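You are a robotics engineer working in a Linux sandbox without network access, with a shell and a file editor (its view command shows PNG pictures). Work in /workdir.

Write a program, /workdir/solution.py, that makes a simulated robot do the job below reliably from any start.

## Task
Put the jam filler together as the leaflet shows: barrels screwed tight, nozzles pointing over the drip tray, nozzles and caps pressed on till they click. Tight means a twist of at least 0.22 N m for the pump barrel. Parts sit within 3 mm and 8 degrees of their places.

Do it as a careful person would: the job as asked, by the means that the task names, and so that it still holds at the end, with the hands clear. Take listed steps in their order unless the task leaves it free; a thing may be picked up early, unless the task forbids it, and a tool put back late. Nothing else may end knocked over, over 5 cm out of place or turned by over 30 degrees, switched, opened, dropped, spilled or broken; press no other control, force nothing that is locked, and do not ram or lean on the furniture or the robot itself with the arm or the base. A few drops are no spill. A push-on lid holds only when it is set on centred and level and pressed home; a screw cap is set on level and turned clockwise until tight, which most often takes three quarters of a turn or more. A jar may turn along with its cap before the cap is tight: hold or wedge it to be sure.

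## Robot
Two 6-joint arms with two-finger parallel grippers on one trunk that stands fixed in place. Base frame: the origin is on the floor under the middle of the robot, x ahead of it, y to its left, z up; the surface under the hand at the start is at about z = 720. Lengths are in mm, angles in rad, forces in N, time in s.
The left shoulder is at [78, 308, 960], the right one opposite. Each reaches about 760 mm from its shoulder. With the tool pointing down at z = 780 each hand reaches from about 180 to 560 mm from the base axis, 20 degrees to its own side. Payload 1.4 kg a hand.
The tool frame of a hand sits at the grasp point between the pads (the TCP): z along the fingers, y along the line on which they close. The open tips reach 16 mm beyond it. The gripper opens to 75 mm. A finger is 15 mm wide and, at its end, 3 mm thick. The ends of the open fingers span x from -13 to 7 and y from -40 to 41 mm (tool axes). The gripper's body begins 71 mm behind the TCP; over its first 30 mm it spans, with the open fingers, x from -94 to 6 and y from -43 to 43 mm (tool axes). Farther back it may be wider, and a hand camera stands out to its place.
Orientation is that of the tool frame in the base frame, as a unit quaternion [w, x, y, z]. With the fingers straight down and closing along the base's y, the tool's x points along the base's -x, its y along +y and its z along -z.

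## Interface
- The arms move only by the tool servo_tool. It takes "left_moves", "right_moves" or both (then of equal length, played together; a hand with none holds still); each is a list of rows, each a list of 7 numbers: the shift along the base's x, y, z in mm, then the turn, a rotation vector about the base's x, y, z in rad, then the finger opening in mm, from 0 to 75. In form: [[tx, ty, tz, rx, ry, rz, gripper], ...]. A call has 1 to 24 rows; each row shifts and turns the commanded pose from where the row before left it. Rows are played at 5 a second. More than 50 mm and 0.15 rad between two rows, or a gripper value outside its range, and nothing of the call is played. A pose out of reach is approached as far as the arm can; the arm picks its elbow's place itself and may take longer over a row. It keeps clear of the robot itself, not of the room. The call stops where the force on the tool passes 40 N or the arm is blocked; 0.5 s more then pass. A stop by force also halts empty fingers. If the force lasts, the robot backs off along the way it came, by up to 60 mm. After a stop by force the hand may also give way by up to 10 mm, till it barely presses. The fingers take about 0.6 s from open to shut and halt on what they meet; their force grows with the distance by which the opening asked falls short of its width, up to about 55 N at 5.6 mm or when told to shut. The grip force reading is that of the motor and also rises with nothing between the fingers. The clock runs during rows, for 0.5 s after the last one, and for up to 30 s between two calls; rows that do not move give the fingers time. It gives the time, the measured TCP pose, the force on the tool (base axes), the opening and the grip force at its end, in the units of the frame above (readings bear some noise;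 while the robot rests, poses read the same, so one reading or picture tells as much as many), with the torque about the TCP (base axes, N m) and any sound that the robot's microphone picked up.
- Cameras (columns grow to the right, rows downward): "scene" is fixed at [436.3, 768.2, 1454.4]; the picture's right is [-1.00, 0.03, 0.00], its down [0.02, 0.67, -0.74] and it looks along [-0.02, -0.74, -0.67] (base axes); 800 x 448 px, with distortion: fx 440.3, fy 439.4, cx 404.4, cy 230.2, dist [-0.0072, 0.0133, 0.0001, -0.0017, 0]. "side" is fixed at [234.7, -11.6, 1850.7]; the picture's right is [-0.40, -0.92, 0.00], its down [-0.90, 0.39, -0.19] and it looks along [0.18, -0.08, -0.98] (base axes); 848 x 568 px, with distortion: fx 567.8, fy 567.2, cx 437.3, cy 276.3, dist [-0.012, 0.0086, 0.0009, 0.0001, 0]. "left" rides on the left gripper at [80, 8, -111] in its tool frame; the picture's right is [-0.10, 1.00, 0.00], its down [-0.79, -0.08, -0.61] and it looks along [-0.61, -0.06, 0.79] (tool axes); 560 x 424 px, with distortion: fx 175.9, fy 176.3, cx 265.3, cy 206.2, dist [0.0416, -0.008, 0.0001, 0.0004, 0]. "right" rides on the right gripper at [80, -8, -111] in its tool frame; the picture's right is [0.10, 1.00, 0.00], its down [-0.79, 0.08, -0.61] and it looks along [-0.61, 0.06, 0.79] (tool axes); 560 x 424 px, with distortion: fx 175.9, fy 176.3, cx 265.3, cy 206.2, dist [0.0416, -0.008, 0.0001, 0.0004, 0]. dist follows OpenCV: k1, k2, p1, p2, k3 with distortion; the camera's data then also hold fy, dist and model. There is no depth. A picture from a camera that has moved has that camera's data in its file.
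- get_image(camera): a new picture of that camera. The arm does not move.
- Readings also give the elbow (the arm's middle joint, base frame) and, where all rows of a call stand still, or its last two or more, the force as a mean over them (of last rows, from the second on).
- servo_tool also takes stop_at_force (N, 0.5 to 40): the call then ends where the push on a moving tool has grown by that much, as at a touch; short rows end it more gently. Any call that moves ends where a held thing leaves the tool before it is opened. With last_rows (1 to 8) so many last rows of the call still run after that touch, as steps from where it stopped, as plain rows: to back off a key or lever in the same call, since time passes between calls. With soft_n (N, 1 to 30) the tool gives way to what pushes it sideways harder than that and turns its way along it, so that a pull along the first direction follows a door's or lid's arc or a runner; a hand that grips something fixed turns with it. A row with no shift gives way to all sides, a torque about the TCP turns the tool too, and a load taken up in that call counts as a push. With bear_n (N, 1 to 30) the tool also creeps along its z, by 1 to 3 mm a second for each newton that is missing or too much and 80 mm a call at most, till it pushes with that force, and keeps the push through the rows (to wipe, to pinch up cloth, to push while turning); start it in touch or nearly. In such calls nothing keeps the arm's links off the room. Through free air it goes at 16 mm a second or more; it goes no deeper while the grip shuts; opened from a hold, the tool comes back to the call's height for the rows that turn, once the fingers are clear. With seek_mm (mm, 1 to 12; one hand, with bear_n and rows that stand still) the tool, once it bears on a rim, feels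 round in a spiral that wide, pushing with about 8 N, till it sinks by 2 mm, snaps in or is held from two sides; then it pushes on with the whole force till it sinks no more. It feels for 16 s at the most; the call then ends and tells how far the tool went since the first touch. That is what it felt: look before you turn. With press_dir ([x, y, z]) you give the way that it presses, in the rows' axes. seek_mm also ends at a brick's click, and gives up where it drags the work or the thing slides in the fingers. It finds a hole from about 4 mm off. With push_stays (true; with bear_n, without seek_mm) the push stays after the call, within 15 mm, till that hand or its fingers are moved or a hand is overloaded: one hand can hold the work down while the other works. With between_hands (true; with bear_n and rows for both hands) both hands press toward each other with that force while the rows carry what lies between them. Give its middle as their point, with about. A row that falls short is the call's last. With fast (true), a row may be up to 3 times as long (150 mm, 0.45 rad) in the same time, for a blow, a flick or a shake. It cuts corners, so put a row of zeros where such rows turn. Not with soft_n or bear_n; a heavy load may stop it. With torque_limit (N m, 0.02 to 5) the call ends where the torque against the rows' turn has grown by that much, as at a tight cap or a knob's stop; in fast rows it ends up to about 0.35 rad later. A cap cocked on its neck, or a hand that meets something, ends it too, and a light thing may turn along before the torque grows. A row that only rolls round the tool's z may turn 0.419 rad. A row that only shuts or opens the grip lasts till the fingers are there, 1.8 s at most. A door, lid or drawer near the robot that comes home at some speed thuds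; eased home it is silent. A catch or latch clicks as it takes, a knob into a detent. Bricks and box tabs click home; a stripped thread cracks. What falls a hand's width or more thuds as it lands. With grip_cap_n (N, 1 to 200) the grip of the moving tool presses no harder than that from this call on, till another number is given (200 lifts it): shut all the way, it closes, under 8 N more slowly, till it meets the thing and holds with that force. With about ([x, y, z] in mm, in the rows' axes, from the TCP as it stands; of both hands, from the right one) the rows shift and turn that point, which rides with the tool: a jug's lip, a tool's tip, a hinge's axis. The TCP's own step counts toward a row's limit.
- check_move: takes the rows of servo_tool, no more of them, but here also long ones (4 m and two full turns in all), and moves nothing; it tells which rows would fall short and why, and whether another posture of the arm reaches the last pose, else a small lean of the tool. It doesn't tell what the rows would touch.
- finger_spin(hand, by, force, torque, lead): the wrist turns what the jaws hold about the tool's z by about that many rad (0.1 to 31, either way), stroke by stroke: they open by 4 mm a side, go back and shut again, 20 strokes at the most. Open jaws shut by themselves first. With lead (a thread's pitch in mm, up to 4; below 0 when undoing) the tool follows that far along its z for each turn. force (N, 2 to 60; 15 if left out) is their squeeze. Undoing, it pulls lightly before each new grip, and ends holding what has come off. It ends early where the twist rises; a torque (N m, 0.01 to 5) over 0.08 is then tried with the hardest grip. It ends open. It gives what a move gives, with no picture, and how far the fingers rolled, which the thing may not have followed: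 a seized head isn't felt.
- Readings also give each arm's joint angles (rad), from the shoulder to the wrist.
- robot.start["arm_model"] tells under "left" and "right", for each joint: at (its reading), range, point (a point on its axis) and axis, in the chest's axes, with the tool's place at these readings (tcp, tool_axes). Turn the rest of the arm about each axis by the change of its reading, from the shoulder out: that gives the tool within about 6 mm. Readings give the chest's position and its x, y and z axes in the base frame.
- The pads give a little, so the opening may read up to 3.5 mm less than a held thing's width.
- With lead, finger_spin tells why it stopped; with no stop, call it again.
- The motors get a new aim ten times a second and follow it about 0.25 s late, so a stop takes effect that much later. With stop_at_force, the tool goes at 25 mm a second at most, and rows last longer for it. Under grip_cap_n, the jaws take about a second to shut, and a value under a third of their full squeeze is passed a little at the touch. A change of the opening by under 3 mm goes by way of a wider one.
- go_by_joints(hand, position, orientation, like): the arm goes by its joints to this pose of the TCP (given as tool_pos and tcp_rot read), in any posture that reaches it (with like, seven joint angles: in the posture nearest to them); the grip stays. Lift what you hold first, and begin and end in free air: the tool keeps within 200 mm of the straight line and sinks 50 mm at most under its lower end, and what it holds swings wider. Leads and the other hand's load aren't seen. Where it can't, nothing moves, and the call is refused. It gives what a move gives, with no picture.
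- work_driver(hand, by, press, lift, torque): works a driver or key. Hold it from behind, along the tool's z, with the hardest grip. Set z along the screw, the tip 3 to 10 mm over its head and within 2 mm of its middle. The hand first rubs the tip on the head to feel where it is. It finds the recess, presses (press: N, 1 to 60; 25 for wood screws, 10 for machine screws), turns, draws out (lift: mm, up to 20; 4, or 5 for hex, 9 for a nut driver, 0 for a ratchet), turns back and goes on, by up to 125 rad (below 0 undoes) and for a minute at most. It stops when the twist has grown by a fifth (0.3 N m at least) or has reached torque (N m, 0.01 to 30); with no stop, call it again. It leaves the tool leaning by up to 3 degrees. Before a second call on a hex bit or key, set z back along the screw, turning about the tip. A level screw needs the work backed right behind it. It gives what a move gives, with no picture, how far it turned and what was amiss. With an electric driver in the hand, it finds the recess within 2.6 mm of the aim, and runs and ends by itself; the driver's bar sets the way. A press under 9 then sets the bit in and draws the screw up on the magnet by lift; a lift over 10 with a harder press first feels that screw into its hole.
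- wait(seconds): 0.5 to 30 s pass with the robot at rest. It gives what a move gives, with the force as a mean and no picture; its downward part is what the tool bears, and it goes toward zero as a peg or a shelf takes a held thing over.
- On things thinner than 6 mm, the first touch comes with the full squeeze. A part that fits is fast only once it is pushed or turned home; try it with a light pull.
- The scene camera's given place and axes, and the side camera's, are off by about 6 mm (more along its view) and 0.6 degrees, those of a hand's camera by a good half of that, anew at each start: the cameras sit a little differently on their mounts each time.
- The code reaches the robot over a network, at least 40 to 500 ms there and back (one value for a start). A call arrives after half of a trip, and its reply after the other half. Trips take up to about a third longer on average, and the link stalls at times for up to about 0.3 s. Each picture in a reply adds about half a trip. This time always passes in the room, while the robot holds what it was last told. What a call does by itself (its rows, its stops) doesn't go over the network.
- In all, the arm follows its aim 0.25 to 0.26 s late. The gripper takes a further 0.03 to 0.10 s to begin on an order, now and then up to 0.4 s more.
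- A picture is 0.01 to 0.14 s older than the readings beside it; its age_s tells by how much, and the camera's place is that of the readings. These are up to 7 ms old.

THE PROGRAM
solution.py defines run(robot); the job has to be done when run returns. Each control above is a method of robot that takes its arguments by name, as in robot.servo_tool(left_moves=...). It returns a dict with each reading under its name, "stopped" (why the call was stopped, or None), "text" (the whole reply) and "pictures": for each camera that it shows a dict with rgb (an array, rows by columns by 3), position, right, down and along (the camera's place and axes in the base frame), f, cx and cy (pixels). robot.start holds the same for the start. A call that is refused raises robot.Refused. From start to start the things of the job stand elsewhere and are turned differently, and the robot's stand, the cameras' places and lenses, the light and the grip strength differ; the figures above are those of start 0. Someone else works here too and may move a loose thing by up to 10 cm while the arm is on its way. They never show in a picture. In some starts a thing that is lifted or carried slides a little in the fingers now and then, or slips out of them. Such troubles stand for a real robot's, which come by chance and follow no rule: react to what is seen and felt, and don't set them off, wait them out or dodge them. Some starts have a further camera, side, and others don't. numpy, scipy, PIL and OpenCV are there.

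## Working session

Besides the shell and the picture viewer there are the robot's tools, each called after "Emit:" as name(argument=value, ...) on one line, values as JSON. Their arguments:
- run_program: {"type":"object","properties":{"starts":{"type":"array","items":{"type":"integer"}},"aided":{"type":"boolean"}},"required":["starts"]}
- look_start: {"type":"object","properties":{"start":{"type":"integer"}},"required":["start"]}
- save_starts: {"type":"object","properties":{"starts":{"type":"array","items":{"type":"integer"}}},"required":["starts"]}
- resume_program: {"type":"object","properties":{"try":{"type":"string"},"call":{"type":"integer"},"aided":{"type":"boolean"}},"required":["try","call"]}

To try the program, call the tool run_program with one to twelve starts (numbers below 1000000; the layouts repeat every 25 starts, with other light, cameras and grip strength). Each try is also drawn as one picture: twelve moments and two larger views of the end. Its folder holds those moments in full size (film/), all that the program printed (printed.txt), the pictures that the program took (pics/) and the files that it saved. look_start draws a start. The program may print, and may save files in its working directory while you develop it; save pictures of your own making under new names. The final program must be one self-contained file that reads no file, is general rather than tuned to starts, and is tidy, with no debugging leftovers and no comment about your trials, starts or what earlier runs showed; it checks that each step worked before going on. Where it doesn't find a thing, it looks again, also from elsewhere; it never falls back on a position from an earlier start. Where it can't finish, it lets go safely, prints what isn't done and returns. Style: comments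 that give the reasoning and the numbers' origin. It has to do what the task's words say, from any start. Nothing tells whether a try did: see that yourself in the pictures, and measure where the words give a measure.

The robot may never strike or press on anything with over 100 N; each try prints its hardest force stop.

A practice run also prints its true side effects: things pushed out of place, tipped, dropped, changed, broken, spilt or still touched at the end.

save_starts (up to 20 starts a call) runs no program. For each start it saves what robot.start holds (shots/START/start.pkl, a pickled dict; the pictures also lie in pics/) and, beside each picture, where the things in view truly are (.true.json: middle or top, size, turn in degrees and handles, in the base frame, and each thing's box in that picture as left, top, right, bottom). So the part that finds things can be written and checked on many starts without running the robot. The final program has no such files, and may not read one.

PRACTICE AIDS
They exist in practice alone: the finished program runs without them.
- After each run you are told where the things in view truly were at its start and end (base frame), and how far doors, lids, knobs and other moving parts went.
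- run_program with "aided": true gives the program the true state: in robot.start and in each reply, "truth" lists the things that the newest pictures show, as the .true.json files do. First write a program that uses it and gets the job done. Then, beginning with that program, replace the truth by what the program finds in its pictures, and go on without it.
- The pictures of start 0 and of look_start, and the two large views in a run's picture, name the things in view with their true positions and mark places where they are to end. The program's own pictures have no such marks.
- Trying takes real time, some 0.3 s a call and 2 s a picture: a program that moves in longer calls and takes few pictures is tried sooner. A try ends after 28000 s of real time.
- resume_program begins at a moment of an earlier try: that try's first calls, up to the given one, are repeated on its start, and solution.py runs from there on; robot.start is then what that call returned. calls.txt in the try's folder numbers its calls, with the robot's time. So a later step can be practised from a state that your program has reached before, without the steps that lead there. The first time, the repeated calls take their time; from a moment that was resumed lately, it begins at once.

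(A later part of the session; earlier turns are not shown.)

```bash
cd /workdir/src; cat m8_job.py
```

```text
from m7_sight import *  #DEV


# --------------------------------------------------------------------------
# The job
# --------------------------------------------------------------------------

# A step of the leaflet: the part, its place on the base, and the heights of its foot over the table
# when it sits, when it first meets what it goes into, and when it is let go.
Step = namedtuple("Step", "kind at seat entry free")
STEPS = ([Step("tray", (-89.0, 0.0), 11, 17, 12)]
         + [Step("nozzle", at, 46, 59, 46) for at in NOZZLE_SOCKETS]
         + [Step("valve", at, 44.5, 66, 57) for at in NECKS]     # lower down the fingers would wedge in the neck
         + [Step("ring", at, 44.5, 66, 46.5) for at in NECKS]
         + [Step("barrel", at, 61.5, 66, 61.5) for at in NECKS]  # so far on top of the thread
         + [Step("piston", at, 66.5, 122.5, 69) for at in NECKS]
         + [Step("bar", (0.0, 0.0), 141.3, 164.5, 142)]
         + [Step("cap", at, 149.5, 164.5, 149.5) for at in NECKS]
         + [Step("hopper", HOPPER_SOCKET, 44.5, 64, 46), Step("follower", HOPPER_SOCKET, 90.5, 162.5, 98),
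            Step("lid", HOPPER_SOCKET, 155.5, 162.5, 155.5)])
CLICKS = ("nozzle", "cap")
SCREWED_HOME, PITCH = 52.5, 3.0     # the height of a tight barrel's foot, and how far it sinks in a turn
ROD_TIP = (0.0, 0.0, 98.0)
DOWNWARD = [0, 0, -1]
FULL_GRIP = 200
ATTEMPTS = 8


class BadHold(Trouble):
    """The part should be put down and taken anew."""


class Job:
    def __init__(self, robot):
        self.arms = Arms(robot)
        self.world, self.sight = self.arms.world, Sight(self.arms)
        self.fitted = {}                # step: the part that sits there
        self.tried = {step: [] for step in STEPS}       # step: the plans made for it so far
        self.hand = self.grip = None    # the hand at work, and how it holds its part

    # ---- where things belong

    def seated(self, kind, at=None):
        return [part for step, part in self.fitted.items() if step.kind == kind and at in (None, step.at)]

    def place(self, step, height):
        """The part's pose in the base's frame with its foot at this height. Pistons and hopper have play,
        so what goes onto them is aimed at them as they stand."""
        if step.kind in ("bar", "cap"):
            tips = [apply(p.pose, ROD_TIP) for p in self.seated("piston", step.at if step.kind == "cap" else None)]
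            along = tips[0] - tips[-1]
            return shift(*np.mean(tips, 0)[:2], height) @ turn(2, np.arctan2(along[1], along[0]))
        if step.kind in ("follower", "lid"):
            hopper = self.seated("hopper")[0].pose
            return shift(*apply(hopper, (0, 0, height - hopper[2, 3]))[:2], height)
        return shift(*step.at, height) @ turn(2, np.pi / 2 if step.kind == "tray" else 0)

    def goal(self, step, height):
        return self.world.pose(self.sight.base) @ self.place(step, height)

    def on_base(self, part):
        return inv(self.world.pose(self.sight.base)) @ self.world.pose(part)

    def sits(self, step, part):
        """Whether the part is in its place: by the task's 3 mm and 8 degrees, and 1 mm for what the cameras miss."""
        pose, place = self.on_base(part), self.place(step, step.seat)
        skew = 0 if part.kind in ROUND else np.abs(wrap(yaw_of(place @ twins(part.kind)) - yaw_of(pose))).min()
        return norm((pose - place)[:3, 3]) < 4 and max(lean_of(pose), skew) < np.radians(8)

    def report(self, tag, step, part):  #DEV
        T = self.on_base(part); d = between(self.place(step, T[2, 3]), T); r = self.arms.reply; h = part.holder  #DEV
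        self.arms.robot.log(f"  {tag} t{r['time_s']:.0f} off{d[:2]} z{T[2, 3]:.1f} lean{np.degrees(T[:2, 2])}" + ("" if part.kind in ROUND else f" yaw{np.degrees(wrap(2 * d[5]) / 2):.1f}"), self.sight.tell(part), f"F{r[h + '_ft_force']} w{r[h + '_width']}" if h in HANDS else "", r.get("heard", ""), "|", self.arms.robot.true(part.kind, self.world.pose(part)))  #DEV

    # ---- taking up and putting down

    def take(self, part, plan):
        arms, world, hand, grip = self.arms, self.world, plan.hand, plan.grip

        def above(height):
            pose = world.pose(part)
            return shift(height * way_out(part, pose, grip)) @ pose @ plan.take @ grip.pose

        self.hand, self.grip = hand, grip
        arms.travel(hand, above(50), grip.opening)
        self.sight.check_table(*self.sight.confirm(hand, part))
        self.sight.check_table(*self.sight.look("scene"))
        arms.go(hand, above(30))
        trim = arms.home_in(hand, above(16), [FINGERTIPS], 3)
        self.sight.confirm(hand, part)
        arms.home_in(hand, above(0), [FINGERTIPS], 1.6, trim)
        arms.stay(hand, opening=0, grip_cap_n=FULL_GRIP)
        # The pads give, so the opening reads up to 3.5 mm less than the part's width.
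        if not max(grip.width - 4, 0.8) < world.width[hand] < grip.width + 3:
            arms.stay(hand, opening=grip.opening)
            raise Trouble(f"the {part.kind} wasn't gripped as meant")
        # The pads have centred the part and turned it parallel to themselves; the rest of its pose is as it was.
        meant, found = inv(grip.pose), inv(world.tool(hand)) @ world.pose(part) @ plan.take
        held, stand, gripped = apply(grip.pose, FINGERTIPS), (part.holder, part.pose), world.tool(hand)
        pivot = apply(found, held) * (1, 0, 1)
        pose = turn(1, between(meant, found)[4]) @ meant
        world.put(part, hand, shift(pivot - apply(pose, held)) @ pose, np.zeros(6))
        world.doubt(part, [1, 0.4, 1, 0.02, 0.03, 0.02], pivot)
        arms.rise(hand, 45)
        seen = self.sight.check_hold(hand, part)
        rack = stand[0]
        if rack: arms.robot.log("   out of rack", arms.force(hand), "%.2f/%.0f" % agreement(seen, world.family(rack)), between(meant, part.pose) * (1, 1, 1, 57, 57, 57))  #DEV
        # The rack stands loose. If it comes along, the hand bears some 5 N more and the picture doesn't match.
        if rack and (arms.force(hand)[2] < -4.5 and agreement(seen, world.family(rack))[0] < 0.5
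                     or doubtful(seen, world.family(rack), 0.3, 30)):
            arms.lower(hand, gripped)
            if world.tool(hand)[2, 3] < gripped[2, 3] + 5:      # else the part stands on the rim, so it was out
                arms.rest(hand)
                arms.stay(hand, opening=grip.opening)
                world.put(part, *stand, SEATED)
                world.doubt(rack, STANDING * (4, 4, 0, 0, 0, 2))
                raise Trouble(f"the {part.kind} doesn't come out of the rack")
            arms.rise(hand, 45)

    def way_to_hold(self, part, pose, rise):
        """Which twin of the part in hand is best set down at this pose, as it is held; None if none can be."""
        held = Grip(inv(part.pose), *self.grip[1:])
        cost, twin = Site(self.world, self.hand, part, pose, rise, [held], slack=4).best(0, held.release)
        return twin if np.isfinite(cost) else None

    def spot_for(self, part, wish):
        """Where to put the part in hand down: at the pose wished for; else upright; else on its side."""
        world = self.world
        attitudes = uprights(part.kind, yaw_of(world.pose(part))) + sideways(part.kind, 12)
        for pose in wish + [p for attitude in attitudes for p in stops(world, part, self.hand, attitude, 12)]:
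            twin = self.way_to_hold(part, shift(0, 0, 3) @ pose, 35)
            if twin is not None:
                return pose @ twin
        raise Trouble(f"there is no room to put the {part.kind} down")

    def put_down(self, part, *wish):
        """Put the part in hand on the table."""
        arms, world, hand, spot = self.arms, self.world, self.hand, self.spot_for(part, list(wish))

        def above(height):
            return shift(0, 0, height) @ spot @ inv(part.pose)

        arms.travel(hand, above(40))
        self.sight.check_hold(hand, part)
        trim = arms.home_in(hand, above(10), [part.pose[:3, 3]], 4)
        arms.lower(hand, above(-3), trim)
        arms.rest(hand)
        self.report("put down", STEPS[0], part)  #DEV
        upright = lean_of(spot) < 1     # then there is room to open wide, lest it stick between the fingers
        arms.stay(hand, opening=self.grip.opening if upright else self.grip.release)
        pose = world.pose(part)
        if upright:
            world.put(part, None, on_table(*pose[:2, 3], yaw_of(pose)), STANDING * (2, 2, 1, 1, 1, 2))
        else:
            world.put(part, None, *settled(part.kind, pose))
        arms.rise(hand, 45, way_out(part, part.pose, self.grip))
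        self.sight.confirm(hand, part)

    # ---- setting in

    @staticmethod
    def passage(step):
        """The lowest height at which the arm has to be free with the part, and how far up from there."""
        return step.free + 2, max(step.entry + 20 - step.free, 35)

    def bring(self, step, part):
        """Carry the part over its place. Returns which of its twins is to be set in."""
        lowest, rise = self.passage(step)
        twin = self.way_to_hold(part, self.goal(step, lowest), rise)
        if twin is None:
            raise BadHold(f"the {part.kind} can't be set in as it is held")
        self.arms.travel(self.hand, self.goal(step, step.entry + 22) @ twin @ inv(part.pose))
        self.sight.check_filler(self.sight.check_hold(self.hand, part))
        self.report("brought", step, part)  #DEV
        return twin

    def line_up(self, step, part, aim):
        """Bring the part just over the rim. All fits have about a millimetre of play, so the aim has to be
        better than that. Returns the command's trim."""
        arms, hand = self.arms, self.hand
        ends = [(-60.0, 0, 0), (60.0, 0, 0)] if step.kind == "bar" else [(0.0, 0, 0)]
        arms.line(hand, aim(step.entry + 16), pace=8)
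        arms.anchor(hand)
        trim = arms.home_in(hand, aim(step.entry + 8), apply(part.pose, ends), 4)
        self.sight.check_filler(self.sight.check_hold(hand, part))
        trim = arms.home_in(hand, aim(step.entry + 4), apply(part.pose, ends), 1.5, trim)
        self.sight.check_hold(hand, part)
        self.report("by hand", step, part)  #DEV
        return arms.home_in(hand, aim(step.entry + 4), apply(part.pose, ends), 0.7, trim)

    def insert(self, step, part, twin):
        """Get the part past the rim and down. If it catches, feel round for the hole; failing that,
        back off and aim anew."""
        arms, world, hand, clicks = self.arms, self.world, self.hand, self.arms.clicks

        def aim(height):
            return self.goal(step, height) @ twin @ inv(part.pose)

        def foot():
            return self.on_base(part)[2, 3]

        def caught():
            # A rim that holds the part up bends the arm, which reads as 2 mm of way, or as 5 for the hopper.
            return foot() > step.entry - 3.5 or (step.kind not in CLICKS and foot() > step.free + 8
                                                 and arms.force(hand)[2] > BORNE)

        for attempt in range(4):
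            trim = self.line_up(step, part, aim)
            self.report("aimed", step, part)  #DEV
            arms.lower(hand, aim(max(step.entry - 7, step.free - 2)), trim)
            self.report("pushed", step, part)  #DEV
            # Feeling round ends with a push, which drives the fingers that hold a valve into the neck,
            # and tips the hopper in them.
            if caught() and step.kind not in ("valve", "hopper"):
                arms.stay(hand, 3, bear_n=4, seek_mm=4, press_dir=DOWNWARD)
                trim = np.zeros(6)
                self.report("sought", step, part)  #DEV
            if not caught() and step.kind in CLICKS:
                for force in (14, 20, 28):
                    if arms.clicks == clicks:
                        arms.stay(hand, 8, bear_n=force, press_dir=DOWNWARD)
                        self.report(f"pressed {force}", step, part)  #DEV
            elif foot() < step.free - 4:
                arms.line(hand, shift(0, 0, step.free - foot()) @ world.tool(hand))
            elif not caught():
                arms.lower(hand, aim(step.free), trim)
                self.report("lowered", step, part)  #DEV
            # The hand is to rest where it is, or it would spring aside as it opens.
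            arms.rest(hand)
            self.sight.touched(part)
            if step.kind in CLICKS and arms.clicks > clicks:
                return
            self.sight.check_hold(hand, part)
            self.report("rested", step, part)  #DEV
            # What needs no click drops the last of the way by itself, so less will do after a failure.
            allowed = min(3 * (1 if step.kind in CLICKS else attempt + 1), 0.75 * (step.entry - step.free))
            # Once it is down, it is either in or a good 10 mm beside its place.
            if foot() < step.free + allowed and norm((self.on_base(part) - self.place(step, foot()))[:2, 3]) < 7:
                return
            for piston in self.seated("piston") if step.kind in ("bar", "cap") else ():
                world.doubt(piston, [0.5, 0.5, 0, 0.01, 0.01, 0])
        raise BadHold(f"the {part.kind} doesn't go in")

    def centre(self, step, part, twin):
        """Hopper, follower and lid each have some 2 mm of play, which could add up to more than the task allows.
        So each is let go hanging free, midway between the axis of the hopper and that of its socket."""
        trim, place = np.zeros(6), self.place(step, step.free + 2)
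        place[:2, 3] = (place[:2, 3] + step.at) / 2
        for _ in range(3):
            aim = self.world.pose(self.sight.base) @ place @ twin @ inv(part.pose)
            trim = self.arms.home_in(self.hand, aim, [part.pose[:3, 3]], 0.8, trim)
            self.sight.check_hold(self.hand, part)
            self.report("centred", step, part)  #DEV
            if norm((self.on_base(part) - place)[:2, 3]) < 1:
                break

    def leave(self, step, part, twin):
        """Let the part go, and see that it sits."""
        arms, world, hand = self.arms, self.world, self.hand
        arms.stay(hand, opening=self.grip.release)
        world.put(part, self.sight.base, self.place(step, step.seat) @ twin, SEATED)
        part.fitted = True
        self.sight.touched()
        try:
            for _ in range(2):
                arms.rise(hand, 40)
                view, seen = self.sight.look(hand)
                due, score = self.sight.evidence([view], part)
                self.report(f"left {due:.0f}/{score:.2f}", step, part)  #DEV
                found = agreement(seen, [part])[0]
                matches = score > 0.33 if part.kind == "valve" else found > (0.35 if score > 0.33 else 0.6)
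                if due > 8 and matches and self.sits(step, part):
                    self.fitted[step] = part
                    return
            raise Trouble(f"the {part.kind} doesn't sit in its place")
        except Trouble:
            world.forget(part)
            raise

    def fetch(self, step):
        """Get a part for this step into a hand, held so that it can be set in; that may take up to three legs."""
        world = self.world
        lowest, rise = self.passage(step)
        for _ in range(4):
            loose = [t for t in self.sight.loose() if t.kind == step.kind]
            if not loose:
                raise Trouble(f"the {step.kind} isn't to be seen")
            plans = [(plan_for(world, t, self.goal(step, lowest), rise, self.tried[step]), t) for t in loose]
            plan, part = min(plans, key=lambda p: p[0].cost)
            if not plan.hand:
                break
            self.arms.robot.log(f"### {STEPS.index(step)} {step.kind} {plan.hand} tilt {np.degrees(plan.grip.tilt):.0f} cost {plan.cost:.1f} at", world.pose(part)[:3, 3], f"lean {np.degrees(lean_of(world.pose(part))):.0f}", "" if plan.stop is None else f"STOP {plan.stop[:3, 3]} lean {np.degrees(lean_of(plan.stop)):.0f}")  #DEV
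            self.tried[step].append(plan)
            self.take(part, plan)
            if plan.stop is None:
                return part
            self.put_down(part, plan.stop)
        raise Trouble(f"there is no way to get the {step.kind} to its place")

    def fit_part(self, step):
        part = self.held() or self.fetch(step)
        twin = self.bring(step, part)
        self.insert(step, part, twin)
        if step.at == HOPPER_SOCKET:
            self.centre(step, part, twin)
        self.leave(step, part, twin)

    def held(self):
        return self.hand and self.world.load(self.hand)

    # ---- screwing

    def tighten(self, step):
        """Turn the barrel down, stroke by stroke. The arms reach it only leaning, so the whole hand swings
        round its axis. It is tight when it is down and two strokes running end early: one by the twist,
        the other by that too or by the pads slipping off."""
        arms, world, part = self.arms, self.world, self.fitted[step]
        plans = [(stroke_plan(world, hand, part, self.goal(step, SCREWED_HOME)), hand) for hand in HANDS]
        (_, grip, first, last), hand = max(plans, key=lambda p: p[0][0] + 0.3 * (p[1] == self.hand))
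        if grip is None:
            raise Trouble("there is no room to turn the barrel")
        self.arms.robot.log(f"### screw {hand} tilt {np.degrees(grip.tilt):.0f} from {np.degrees(first):.0f} to {np.degrees(last):.0f}")  #DEV

        def at(heading):
            # 2 mm deeper in the pads than for carrying, lest its corners wedge it out at their edge
            return self.goal(step, part.pose[2, 3]) @ turn(2, heading) @ shift(2, 0, 0) @ grip.pose

        def heading():
            return yaw_of(inv(self.goal(step, 0)) @ world.tool(hand) @ inv(grip.pose))

        def swing(to, sink=0.0, **options):
            angles = np.linspace(heading(), to, int(abs(to - heading()) / 0.12) + 2)[1:]
            return arms.play(hand, [arms.aim_for(hand, shift(0, 0, -sink) @ at(a)) for a in angles], **options)

        def stroke(start, end):
            arms.line(hand, at(heading()))
            if swing(start):
                raise Trouble("the hand met something beside the barrel")
            arms.anchor(hand)
            self.sight.touched()
            self.sight.check_filler(self.sight.look(hand)[1])
            arms.go(hand, at(start))
            # The pads slip at about 0.4 N m under 22 N, which spares the thread and doesn't turn the base along.
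            arms.stay(hand, 3, opening=0, grip_cap_n=22)
            if world.width[hand] < grip.width / 2:
                world.forget(self.fitted.pop(step))
                raise Trouble("the barrel isn't where it was")
            if not grip.width - 4 < world.width[hand] < grip.width + 3:
                raise Trouble("the barrel wasn't gripped as meant")
            # Till the thread has taken, the hand presses down lightly; it would else drift up and lift the barrel off.
            sink = (at(start) - world.tool(hand))[2, 3] + 4 if part.pose[2, 3] > SCREWED_HOME + 5 else 0
            stopped = swing(end, sink, torque_limit=0.26)
            self.report(f"stroke {np.degrees(start - heading()):.0f} M{arms.reply[hand + '_torque'][2]} {(stopped or '')[30:70]}", step, part)  #DEV
            sunk = min(PITCH * (start - heading()) / (2 * np.pi), max(part.pose[2, 3] - SCREWED_HOME, 0))
            part.pose = shift(0, 0, -sunk) @ part.pose
            world.doubt(part, [0, 0, 0.6, 0, 0, 0])
            arms.stay(hand, opening=grip.opening)
            return stopped

        self.hand, self.grip = hand, grip
        # Over the barrel the tool leans a little more, since the readings are far off with the arm at full stretch.
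        leaning = shift(FINGERTIPS) @ turn(1, -0.25) @ shift(-FINGERTIPS)
        arms.travel(hand, shift(0, 0, 45) @ at((first + last) / 2) @ leaning, grip.opening)
        self.sight.check_filler(self.sight.look(hand)[1])
        arms.go(hand, at((first + last) / 2), pace=10)
        stops = []
        for _ in range(int(30 / (first - last)) + 4):       # the thread has three turns; allow for half as much again
            stopped = stroke(first, last)
            stops = stops + [stopped] if stopped else []
            if len(stops) < 2 or not any("torque" in stop for stop in stops):
                continue
            if part.pose[2, 3] < SCREWED_HOME + 4:
                arms.rise(hand, 45)
                self.sight.look(hand)
                self.report("tight", step, part)  #DEV
                return
            stroke(last, first)     # it binds too early, so it has caught askew: turn it back
            stops = []
        raise Trouble("the barrel doesn't get tight")

    # ---- the whole

    def get_clear(self):
        """Take the hand up from whatever it was doing. A part that doesn't come along is let go."""
        arms, world, hand, part = self.arms, self.world, self.hand, self.held()
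        arms.rest(hand)
        if part:
            goal = world.pose_at(hand, within_reach(world, hand, shift(0, 0, 60) @ world.tool(hand), 0.02))
            if not arms.line(hand, goal, stop_at_force=TOUCH):
                return
            world.forget(part)
        if not arms.opening[hand]:
            arms.stay(hand, opening=min(world.width[hand] + 9, 75))
        arms.rise(hand, 45)

    def recover(self, step, trouble):
        """Get the hand clear, and see how things stand now. A part that has slipped may have dropped home."""
        near = self.world.tool(self.hand)[:3, 3] if self.hand else None
        if self.hand:
            self.get_clear()
        if isinstance(trouble, BadHold) and self.held() and step.kind != "nozzle":      # a nozzle can't stand
            if step.kind == "cap" and "cap" in self.world.lost:     # its ends look alike, so it may be upside down
                self.held().pose = self.held().pose @ shift(0, 0, 21.5) @ turn(0, np.pi)
            self.put_down(self.held())
        if self.held():
            self.sight.glance(self.hand, near)
            return
        vacant = [s for s in STEPS if s.kind == step.kind and s not in self.fitted and self.sight.base]
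        self.sight.survey(near, [(s.kind, self.sight.base, self.place(s, s.seat)) for s in vacant])
        for other in vacant:
            for part in self.sight.loose():
                if part.kind == other.kind and self.sits(other, part):
                    self.world.hand_over(part, self.sight.base)
                    self.fitted[other], part.fitted = part, True

    def carry_out(self, step):
        """Do a step, with a new look round after each failure. Returns whether it is done."""
        trouble = None
        for _ in range(ATTEMPTS):
            try:
                if trouble or not self.sight.base:
                    self.recover(step, trouble)
                if not self.sight.base:
                    raise Trouble("the filler's base isn't to be seen")
                if step not in self.fitted:
                    self.fit_part(step)
                if step.kind == "barrel":
                    self.tighten(step)
                return True
            except Trouble as error:
                self.arms.robot.trouble(error, step.kind)  #DEV
                print(f"{step.kind}: {error}")
                trouble = error
        return False

    def withdraw(self):
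        """Put down what is still held, and take both hands clear."""
        if self.hand:
            with suppress(Trouble):
                self.get_clear()
            with suppress(Trouble):
                if self.held():
                    self.put_down(self.held())
        for hand in HANDS:
            with suppress(Trouble):
                self.arms.park(hand)

    def run(self):
        for i, step in enumerate(STEPS):
            self.arms.robot.checkpoint(self, f"{i}")  #DEV
            if not self.carry_out(step):
                print("Not done:", ", ".join(s.kind for s in STEPS[i:]))
                break
        self.withdraw()
```

```bash
cd /workdir/src; cat m7_sight.py
```

```text
from m6_arms import *  #DEV


# --------------------------------------------------------------------------
# Keeping track of things
# --------------------------------------------------------------------------

# What the leaflet lists, with base and rack; the most telling first, since known things hide and rule out others.
COUNT = {"base": 1, "lid": 1, "follower": 1, "rack": 1, "ring": 2, "piston": 2, "valve": 2,
         "bar": 1, "tray": 1, "cap": 2, "barrel": 2, "hopper": 1, "nozzle": 2}
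LANDMARKS = list(COUNT)[:7]                     # these show well enough in the scene camera alone
RACKED = [("hopper", shift(0, 0, 8))] + [("nozzle", shift(*at, 10)) for at in NOZZLE_HOLDERS]
WORKPLACE = (380.0, 680.0, -250.0, 300.0)       # where both arms could work on the base

# Tool poses (x, y, z, heading, tilt) from which a hand's camera overlooks the near and the far part of the table.
VANTAGES = {"left": ((340, 330, 960, 0, -0.1), (440, 400, 925, 0.35, 0.15), (610, 340, 920, 0, 0.5),
                     (590, 110, 920, -0.35, 0.55), (430, 110, 925, -0.3, 0.15)),
            "right": ((340, -280, 960, 0, -0.1), (430, -110, 935, 0.35, 0.15), (590, -120, 930, 0.3, 0.55),
                      (430, -340, 930, -0.3, 0.1))}
STANDING = np.array([1, 1, 0.3, 0.003, 0.003, 0.02])    # how well the pose of a thing on the table is known
SEATED = np.array([1, 1, 2, 0.02, 0.02, 0.03])          # that of a part just let go in its place
FALLEN = np.array([3, 3, 3, 0.08, 0.08, 0.08])          # and that of one that lies any way


def settled(kind, pose):
    """The pose of a thing that lies, and how well it is known: better for a round one on the bare table."""
    middle = SHAPES[kind].ball[0]
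    for roll in LYING.get(kind, ()) if kind in ROUND else ():
        rest = on_table(*apply(pose, middle)[:2], np.arctan2(pose[0, 2], -pose[1, 2])) @ laid(kind, turn(0, roll))
        if abs(lean_of(pose) - roll) < 0.2 and norm(apply(rest, middle) - apply(pose, middle)) < 4:
            return rest, STANDING * (3, 3, 2, 3, 3, 4)
    return pose, FALLEN


class Sight:
    def __init__(self, arms):
        self.arms, self.world = arms, arms.world
        self.base = None
        self.queried = set()        # the loose things that have once been taken for moved
        self.hunted = []            # the places where a hunt has ended
        self.seen = {}  #DEV
        for hand in HANDS:
            self.find_mount(hand, arms.robot.start["pictures"][hand])

    def find_mount(self, hand, picture):
        """A hand's camera may sit too far off its nominal place for the fingers' edges to be matched at once."""
        world = self.world
        view = world.new_view(hand, picture)
        gripper = [part for part in view.robot if part.holder == hand]
        shifts = cube(13, 1)
        score = sum(edge_scores(world, [view], part, -shifts @ world.tool(hand)[:3, :3].T) for part in gripper)
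        slot = world.arm_slot[hand][MOUNT][:3]
        world.errors[hand][MOUNT][:3], world.cov[slot, slot] = shifts[score.argmax()], 1.2 ** 2
        world.correct(np.zeros(len(world.cov)), view)
        world.fit(view, gripper)
        self.arms.robot.log("   mount", hand, shifts[score.argmax()], world.errors[hand][MOUNT][:3])  #DEV

    def tell(self, part):  #DEV
        return "part %.0f/%.2f filler %.2f/%.0f L%d" % (*self.seen.get(part, (0, 0)), *agreement(self.seen, self.world.family(self.base)), self.world.level)  #DEV

    def known(self, kind):
        return [t for t in self.world.things if t.kind == kind]

    def missing(self):
        return [kind for kind in COUNT if len(self.known(kind)) < COUNT[kind]]

    def loose(self):
        return [t for t in self.world.things if t.kind in COUNT and t.kind not in FIXTURES
                and not t.fitted and t.holder not in HANDS]

    # ---- the whole table

    def search(self, views, kinds, least, spread):
        """Look for the missing things of these kinds, and enter those that score more than least. It takes more
        for the base, against which everything is matched, and for a cap, for which any dark corner passes."""
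        world = self.world
        for kind in kinds:
            wanted = COUNT[kind] - len(self.known(kind))
            area = WORKPLACE if kind == "base" else REACHABLE
            for score, pose in candidates(world, views, kind, area, wanted) if wanted else ():
                thing = Thing(kind, pose)
                if kind in self.missing() and not overlaps(world, thing): self.arms.robot.log(f"   find {kind} {score:.2f}", pose[:2, 3], self.arms.robot.true(kind, pose))  #DEV
                clear = score > {"base": 0.42, "cap": 0.55}.get(kind, least)
                if clear and kind in self.missing() and not overlaps(world, thing):
                    world.put(thing, None, pose, STANDING * (spread, spread, 1, 1, 1, 2))
                    if kind == "rack":
                        for name, place in RACKED:
                            if name in self.missing():
                                world.put(Thing(name, None), thing, place, [0.7, 0.7, 0.5, 0.01, 0.01, 0.03])
                    for view in views:
                        world.fit(view, world.family(thing))

    def trace(self, views, fixture):
        """Base and rack stand loose too. Find one anew, with all that it carries, if it isn't where it was."""
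        world, family = self.world, self.world.family(fixture)
        here = edge_scores(world, views, fixture)[0]
        self.arms.robot.log(f"   trace {fixture.kind} {here:.2f}")  #DEV
        if here < 0.45:
            world.things = [t for t in world.things if t not in family]
            rough = by_edges(world, views, fixture.kind, around(fixture.pose, 120), 4,
                             turn(2, yaw_of(fixture.pose) + np.radians(range(-15, 16, 3))))
            world.things += family
            old, best = fixture.pose, (here + 0.05, fixture.pose)
            for pose, _ in rough:
                fixture.pose = pose
                best = max(best, refine(world, views, fixture, 9), key=lambda b: b[0])
            fixture.pose = best[1]
            self.arms.robot.log(f"   traced {fixture.kind} {best[0]:.2f}", between(old, best[1]))  #DEV
            if fixture.pose is not old:
                world.put(fixture, None, fixture.pose, STANDING * (3, 3, 1, 1, 1, 1))
                for view in views:
                    world.fit(view, family)

    def evidence(self, views, thing):
        """How much of a thing the views should show (in 4 px of edge), and how well they do, from 0 to 1."""
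        world = self.world
        edges = [world.edges(view, [thing]) for view in views]
        due, steel = sum(e.weight.sum() for e in edges), sum(e.weight @ (e.paint == STEEL) for e in edges)
        if thing.kind == "valve" and thing.holder is not None:
            # Down in its neck a valve shows only the top of its knob; higher up it would cover the rim.
            knob, rim = (colour_votes(world, views, GREEN, apply(world.pose(thing), circle(r, z, 12)))
                         for r, z in ((3.5, 20), (14.5, 21.5)))
            self.arms.robot.log("   valve", knob.mean().round(2), np.sort(rim)[-3:].mean().round(2))  #DEV
            return due, knob.mean() - np.sort(rim)[-3:].mean()
        # Steel mirrors what is round it, so its outline is a third fainter than a painted one.
        faint = 1 - 0.33 * STEEL_WORTH * steel / (due - (1 - STEEL_WORTH) * steel + 1e-6)
        return due, edge_scores(world, views, thing)[0] * (due + 6) / (due + 1e-6) / faint

    def weed(self, views):
        """Forget what the views don't show where it was."""
        for fixture in self.known("base") + self.known("rack"):
            self.trace(views, fixture)
        for thing in self.loose():
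            due, score = self.evidence(views, thing)
            if score < 0.42: self.arms.robot.log(f"   weak {thing.kind} {due:.0f}/{score:.2f}", self.arms.robot.true(thing.kind, self.world.pose(thing)))  #DEV
            if due > 8 and score < 0.33:
                self.world.forget(thing)

    def revise(self, views, sockets):
        """Look for what is missing: first in the sockets (kind, fixture and pose on it) that it may have dropped into."""
        world = self.world
        self.weed(views)
        for kind, fixture, pose in sockets + [(kind, rack, pose) for rack in self.known("rack") for kind, pose in RACKED]:
            thing = Thing(kind, pose, fixture)
            if kind in self.missing() and not any(norm((world.pose(t) - world.pose(thing))[:3, 3]) < 15 for t in self.known(kind)):
                self.enter(views, thing, SEATED)
        self.search(views, FIXTURES, 0.4, 5)
        # What has fallen comes first, since it may hide what only seems to be gone.
        for kind in [socket[0] for socket in sockets[:1]] + [k for k in COUNT if not sockets or k != sockets[0][0]]:
            while kind in self.missing() and kind not in FIXTURES and self.hunt(views, kind):
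                pass

    def enter(self, views, thing, spread):
        """Enter a thing into the model if, once fitted, the views bear it out."""
        world, lost = self.world, dict(self.world.lost)
        world.put(thing, thing.holder, thing.pose, spread)
        for view in views:
            world.fit(view, [thing])
        due, score = self.evidence(views, thing)
        self.arms.robot.log(f"   enter {thing.kind} {due:.0f}/{score:.2f} lean {np.degrees(lean_of(world.pose(thing))):.0f}", apply(world.pose(thing), thing.shape.ball[0]), self.arms.robot.true(thing.kind, self.world.pose(thing)))  #DEV
        if due < 8 or score < 0.42:
            world.forget(thing)
            world.lost = lost
        return thing in world.things

    def hunt(self, views, kind):
        """Go and look closely at the likeliest places for a missing thing. Returns whether it is found."""
        world, shape = self.world, SHAPES[kind]
        self.arms.robot.keep(world, views, kind)  #DEV
        # If the thing is missing again, what was found before may have been the table's edge or a shadow.
        found = sorted(suspects(world, views, kind), key=lambda p: sum(norm(p - old) < 30 for old in self.hunted) > 1)
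        self.arms.robot.log("   suspects", kind, [p.round().tolist() for p in found[:5]])  #DEV
        for core in found[:4]:
            # The fingers stay over the height that the thing would have if it stood.
            point = core + UP * max(shape.corners[:, 2].max() - shape.core[2] - 25, 10)
            for hand, way in close_ups(world, point):
                self.overlook(views, hand, way)
            near = best_views(world, views, core, 3)
            standing = [f for f in candidates(world, near, kind, around(shift(core), 20), 1) if not overlaps(world, Thing(kind, f[1]))]
            score, pose = any_way_up(world, near, kind, core)
            self.arms.robot.keep(world, views, kind, core)  #DEV
            self.arms.robot.log(f"   close {kind} fallen {score:.2f} standing", [round(float(s), 2) for s, _ in standing[:1]])  #DEV
            # With more ways to turn, a fallen pose always fits a little better.
            if standing and standing[0][0] > score - 0.06:
                pose, spread = standing[0][1], STANDING * (3, 3, 1, 1, 1, 2)
            else:
                pose, spread = settled(kind, pose)
            if score > 0.25 and self.enter(near, Thing(kind, pose), spread):
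                self.hunted.append(core)
                return True
        return False

    def vantages(self, near):
        poses = [(hand, shift(v[:3]) @ tool(*v[3:])) for hand in HANDS for v in VANTAGES[hand]]
        if near is not None:
            poses.sort(key=lambda p: norm(p[1][:2, 3] + (20, 0) - near[:2]))
            poses = sorted(poses[:3], key=lambda p: p[0]) + sorted(poses[3:], key=lambda p: p[0])
        return poses

    def overlook(self, views, hand, pose):
        """Add a picture from there to the views."""
        self.arms.travel(hand, pose)
        view = self.arms.picture(hand)
        if self.world.take_in(view, anew=True) or self.base:
            self.world.keep_view(view)
            views.append(view)
        self.arms.robot.log("   vantage", hand, pose[:3, 3], self.world.level, views[-1] is view)  #DEV

    def survey(self, near, sockets):
        """Look the table over, with the scene camera and then from each vantage. If the trouble was near some
        point, the three nearest come first and may do."""
        arms, world = self.arms, self.world
        for hand in HANDS:
            arms.park(hand)
        views = [arms.picture("scene")]
        try:
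            if self.base:
                world.take_in(views[0])
            else:
                self.search(views, LANDMARKS, 0.3, 25)
            for i, (hand, pose) in enumerate(self.vantages(near)):
                self.overlook(views, hand, overhead(world, hand, pose, world.load(hand)))
                if near is not None and i == 2:
                    self.revise(views, sockets)
                    if not self.missing():
                        return
            if not self.base:
                self.take_stock(views)
            if self.base:
                self.revise(views, sockets)
        finally:
            for view in views:
                world.drop_slot(view)

    def glance(self, hand, near):
        """A hand that holds a part keeps over the middle of the table, so that nothing can fall off it.
        It only sees whether things are still there, from its two nearest vantages."""
        world, views = self.world, []
        try:
            for pose in [pose for owner, pose in self.vantages(near) if owner == hand][:2]:
                self.overlook(views, hand, overhead(world, hand, pose, world.load(hand)))
            views.append(self.arms.picture("scene"))
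            world.take_in(views[-1])
            self.weed(views)
        finally:
            for view in views:
                world.drop_slot(view)

    def take_stock(self, views):
        """At first everything stands upright on the table. What was found in the scene camera alone is checked."""
        self.weed(views)
        self.search(views, COUNT, 0.4, 5)
        if self.known("base"):
            self.base = self.known("base")[0]
            self.world.things.append(Thing("room", self.base.pose))
        self.world.lost.clear()

    # ---- close by

    def look(self, camera):
        """Take a picture in. Returns it, and for each thing how much outline is due and the share found."""
        world, view = self.world, self.arms.picture(camera)
        held = view.hand and self.world.load(camera)
        seen = world.take_in(view)
        if seen is None: self.arms.robot.log("   no match", camera)  #DEV
        if seen is None:
            seen = world.fit(view, [held]) if held else {}
        if held and seen[held][1] < 0.7 and seen[held][0] > 11:        # of less, any pose may fit by chance
            self.reseat(view, seen, held)
        if view.slot is not None:
            world.drop_slot(view)
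        self.seen = seen  #DEV
        return view, seen

    def try_pose(self, view, seen, thing, pose, spread, pivot=None, gain=0.1):
        """Try another pose in its holder for a thing, and keep it if that much more of the outline is found."""
        world, (was_due, was_found) = self.world, seen.get(thing, (0, 0))
        before = world.snapshot()
        old = thing.pose  #DEV
        thing.pose = pose
        world.doubt(thing, spread, pivot)
        due, found = world.fit(view, [thing])[thing]
        if found > max(0.5, was_found + gain) and due > 0.7 * was_due:
            self.arms.robot.log(f"   {'SLID' if pivot is not None else 'SHIFTED'} {thing.kind} {was_due:.0f}/{was_found:.2f}>{due:.0f}/{found:.2f}", between(old, thing.pose) * (1, 1, 1, 57, 57, 57), self.arms.robot.true(thing.kind, world.pose(thing)))  #DEV
            seen[thing] = due, found
        else:
            world.restore(before, view)

    def reseat(self, view, seen, part):
        """Find a held part anew if it has slid in the fingers: along the pads, or about the line they close on."""
        world, old = self.world, part.pose
        steps = np.arange(-8, 9) * 1.5
        slides = grid(steps, steps).reshape(-1, 3)[:, (0, 2, 1)]
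        offsets = slides @ world.tool(part.holder)[:3, :3].T
        best = edge_scores(world, [view], part)[0] + 0.04, old
        for pitch in np.radians(range(-24, 25, 6)):
            part.pose = shift(FINGERTIPS) @ turn(1, pitch) @ shift(-FINGERTIPS) @ old
            score = edge_scores(world, [view], part, offsets) - 0.003 * norm(slides) - 0.1 * abs(pitch)
            best = max(best, (score.max(), shift(slides[score.argmax()]) @ part.pose), key=lambda b: b[0])
        part.pose = old
        if best[1] is not old:
            # Its weight may draw it a little way down; any other slide takes a knock, and better proof.
            step = between(world.pose(part), world.tool(part.holder) @ best[1])
            sagged = step[2] < -1 and norm(step[3:]) < 0.15
            self.try_pose(view, seen, part, best[1], [2, 0.4, 2, 0.01, 0.06, 0.01], FINGERTIPS, 0.1 if sagged else 0.2)

    def touched(self, held=None):
        """After a touch the base, which stands loose, may have slid, and so may a part in the fingers."""
        self.world.doubt(self.base, [0.7, 0.7, 0, 0, 0, 0.005])
        if held:
            self.world.doubt(held, [0.7, 0.2, 0.7, 0.01, 0.03, 0.01], FINGERTIPS)

    def confirm(self, hand, part):
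        """Make sure, as far as it shows, that a loose part is where the hand is about to take it."""
        world = self.world
        world.doubt(part, STANDING * (1, 1, 0, 0, 0, 0.5))
        view, seen = self.look(hand)
        score, pose = refine(world, [view], part, 24)
        if score > edge_scores(world, [view], part)[0] + 0.08 or doubtful(seen, [part], 0.6, 8):
            self.try_pose(view, seen, part, inv(world.pose(part.holder)) @ pose, STANDING * (3, 3, 1, 1, 1, 2))
        if agreement(seen, [part])[0] < 0.5: self.arms.robot.log("  LOW", part.kind, self.tell(part), f"refined {score:.2f}", between(world.pose(part), pose)[:2], self.arms.robot.true(part.kind, pose))  #DEV
        if not seen or doubtful(seen, [part], 0.42, 8):
            if part.holder is None:
                world.forget(part)
            raise Trouble(f"the {part.kind} isn't where it was")
        return view, seen

    def check_table(self, view, seen):
        """Make sure that nothing loose in the picture has been moved, since it might now be in the way."""
        for thing in self.loose():
            if thing not in self.queried and doubtful(seen, [thing], 0.25, 10):
                score = refine(self.world, [view], thing, 9)[0]
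                self.arms.robot.log("   gone?", view.hand, thing.kind, "%.0f/%.2f" % seen[thing], f"{score:.2f}", self.arms.robot.true(thing.kind, self.world.pose(thing)))  #DEV
                if score < 0.28:
                    self.queried.add(thing)
                    raise Trouble(f"the {thing.kind} isn't where it was")

    def check_hold(self, hand, part):
        """See how the part sits in the fingers. Returns what was seen."""
        self.world.doubt(part, [0.2, 0.05, 0.2, 0.002, 0.01, 0.002], FINGERTIPS)
        seen = self.look(hand)[1]
        if agreement(seen, [part])[0] < 0.5: self.arms.robot.log("  LOW held", part.kind, self.tell(part), self.arms.robot.true(part.kind, self.world.pose(part)))  #DEV
        return seen

    def check_filler(self, seen):
        """Make sure that the filler is where it is thought to be."""
        if agreement(seen, self.world.family(self.base))[0] < 0.35:
            raise Trouble("the filler isn't where it was")
```

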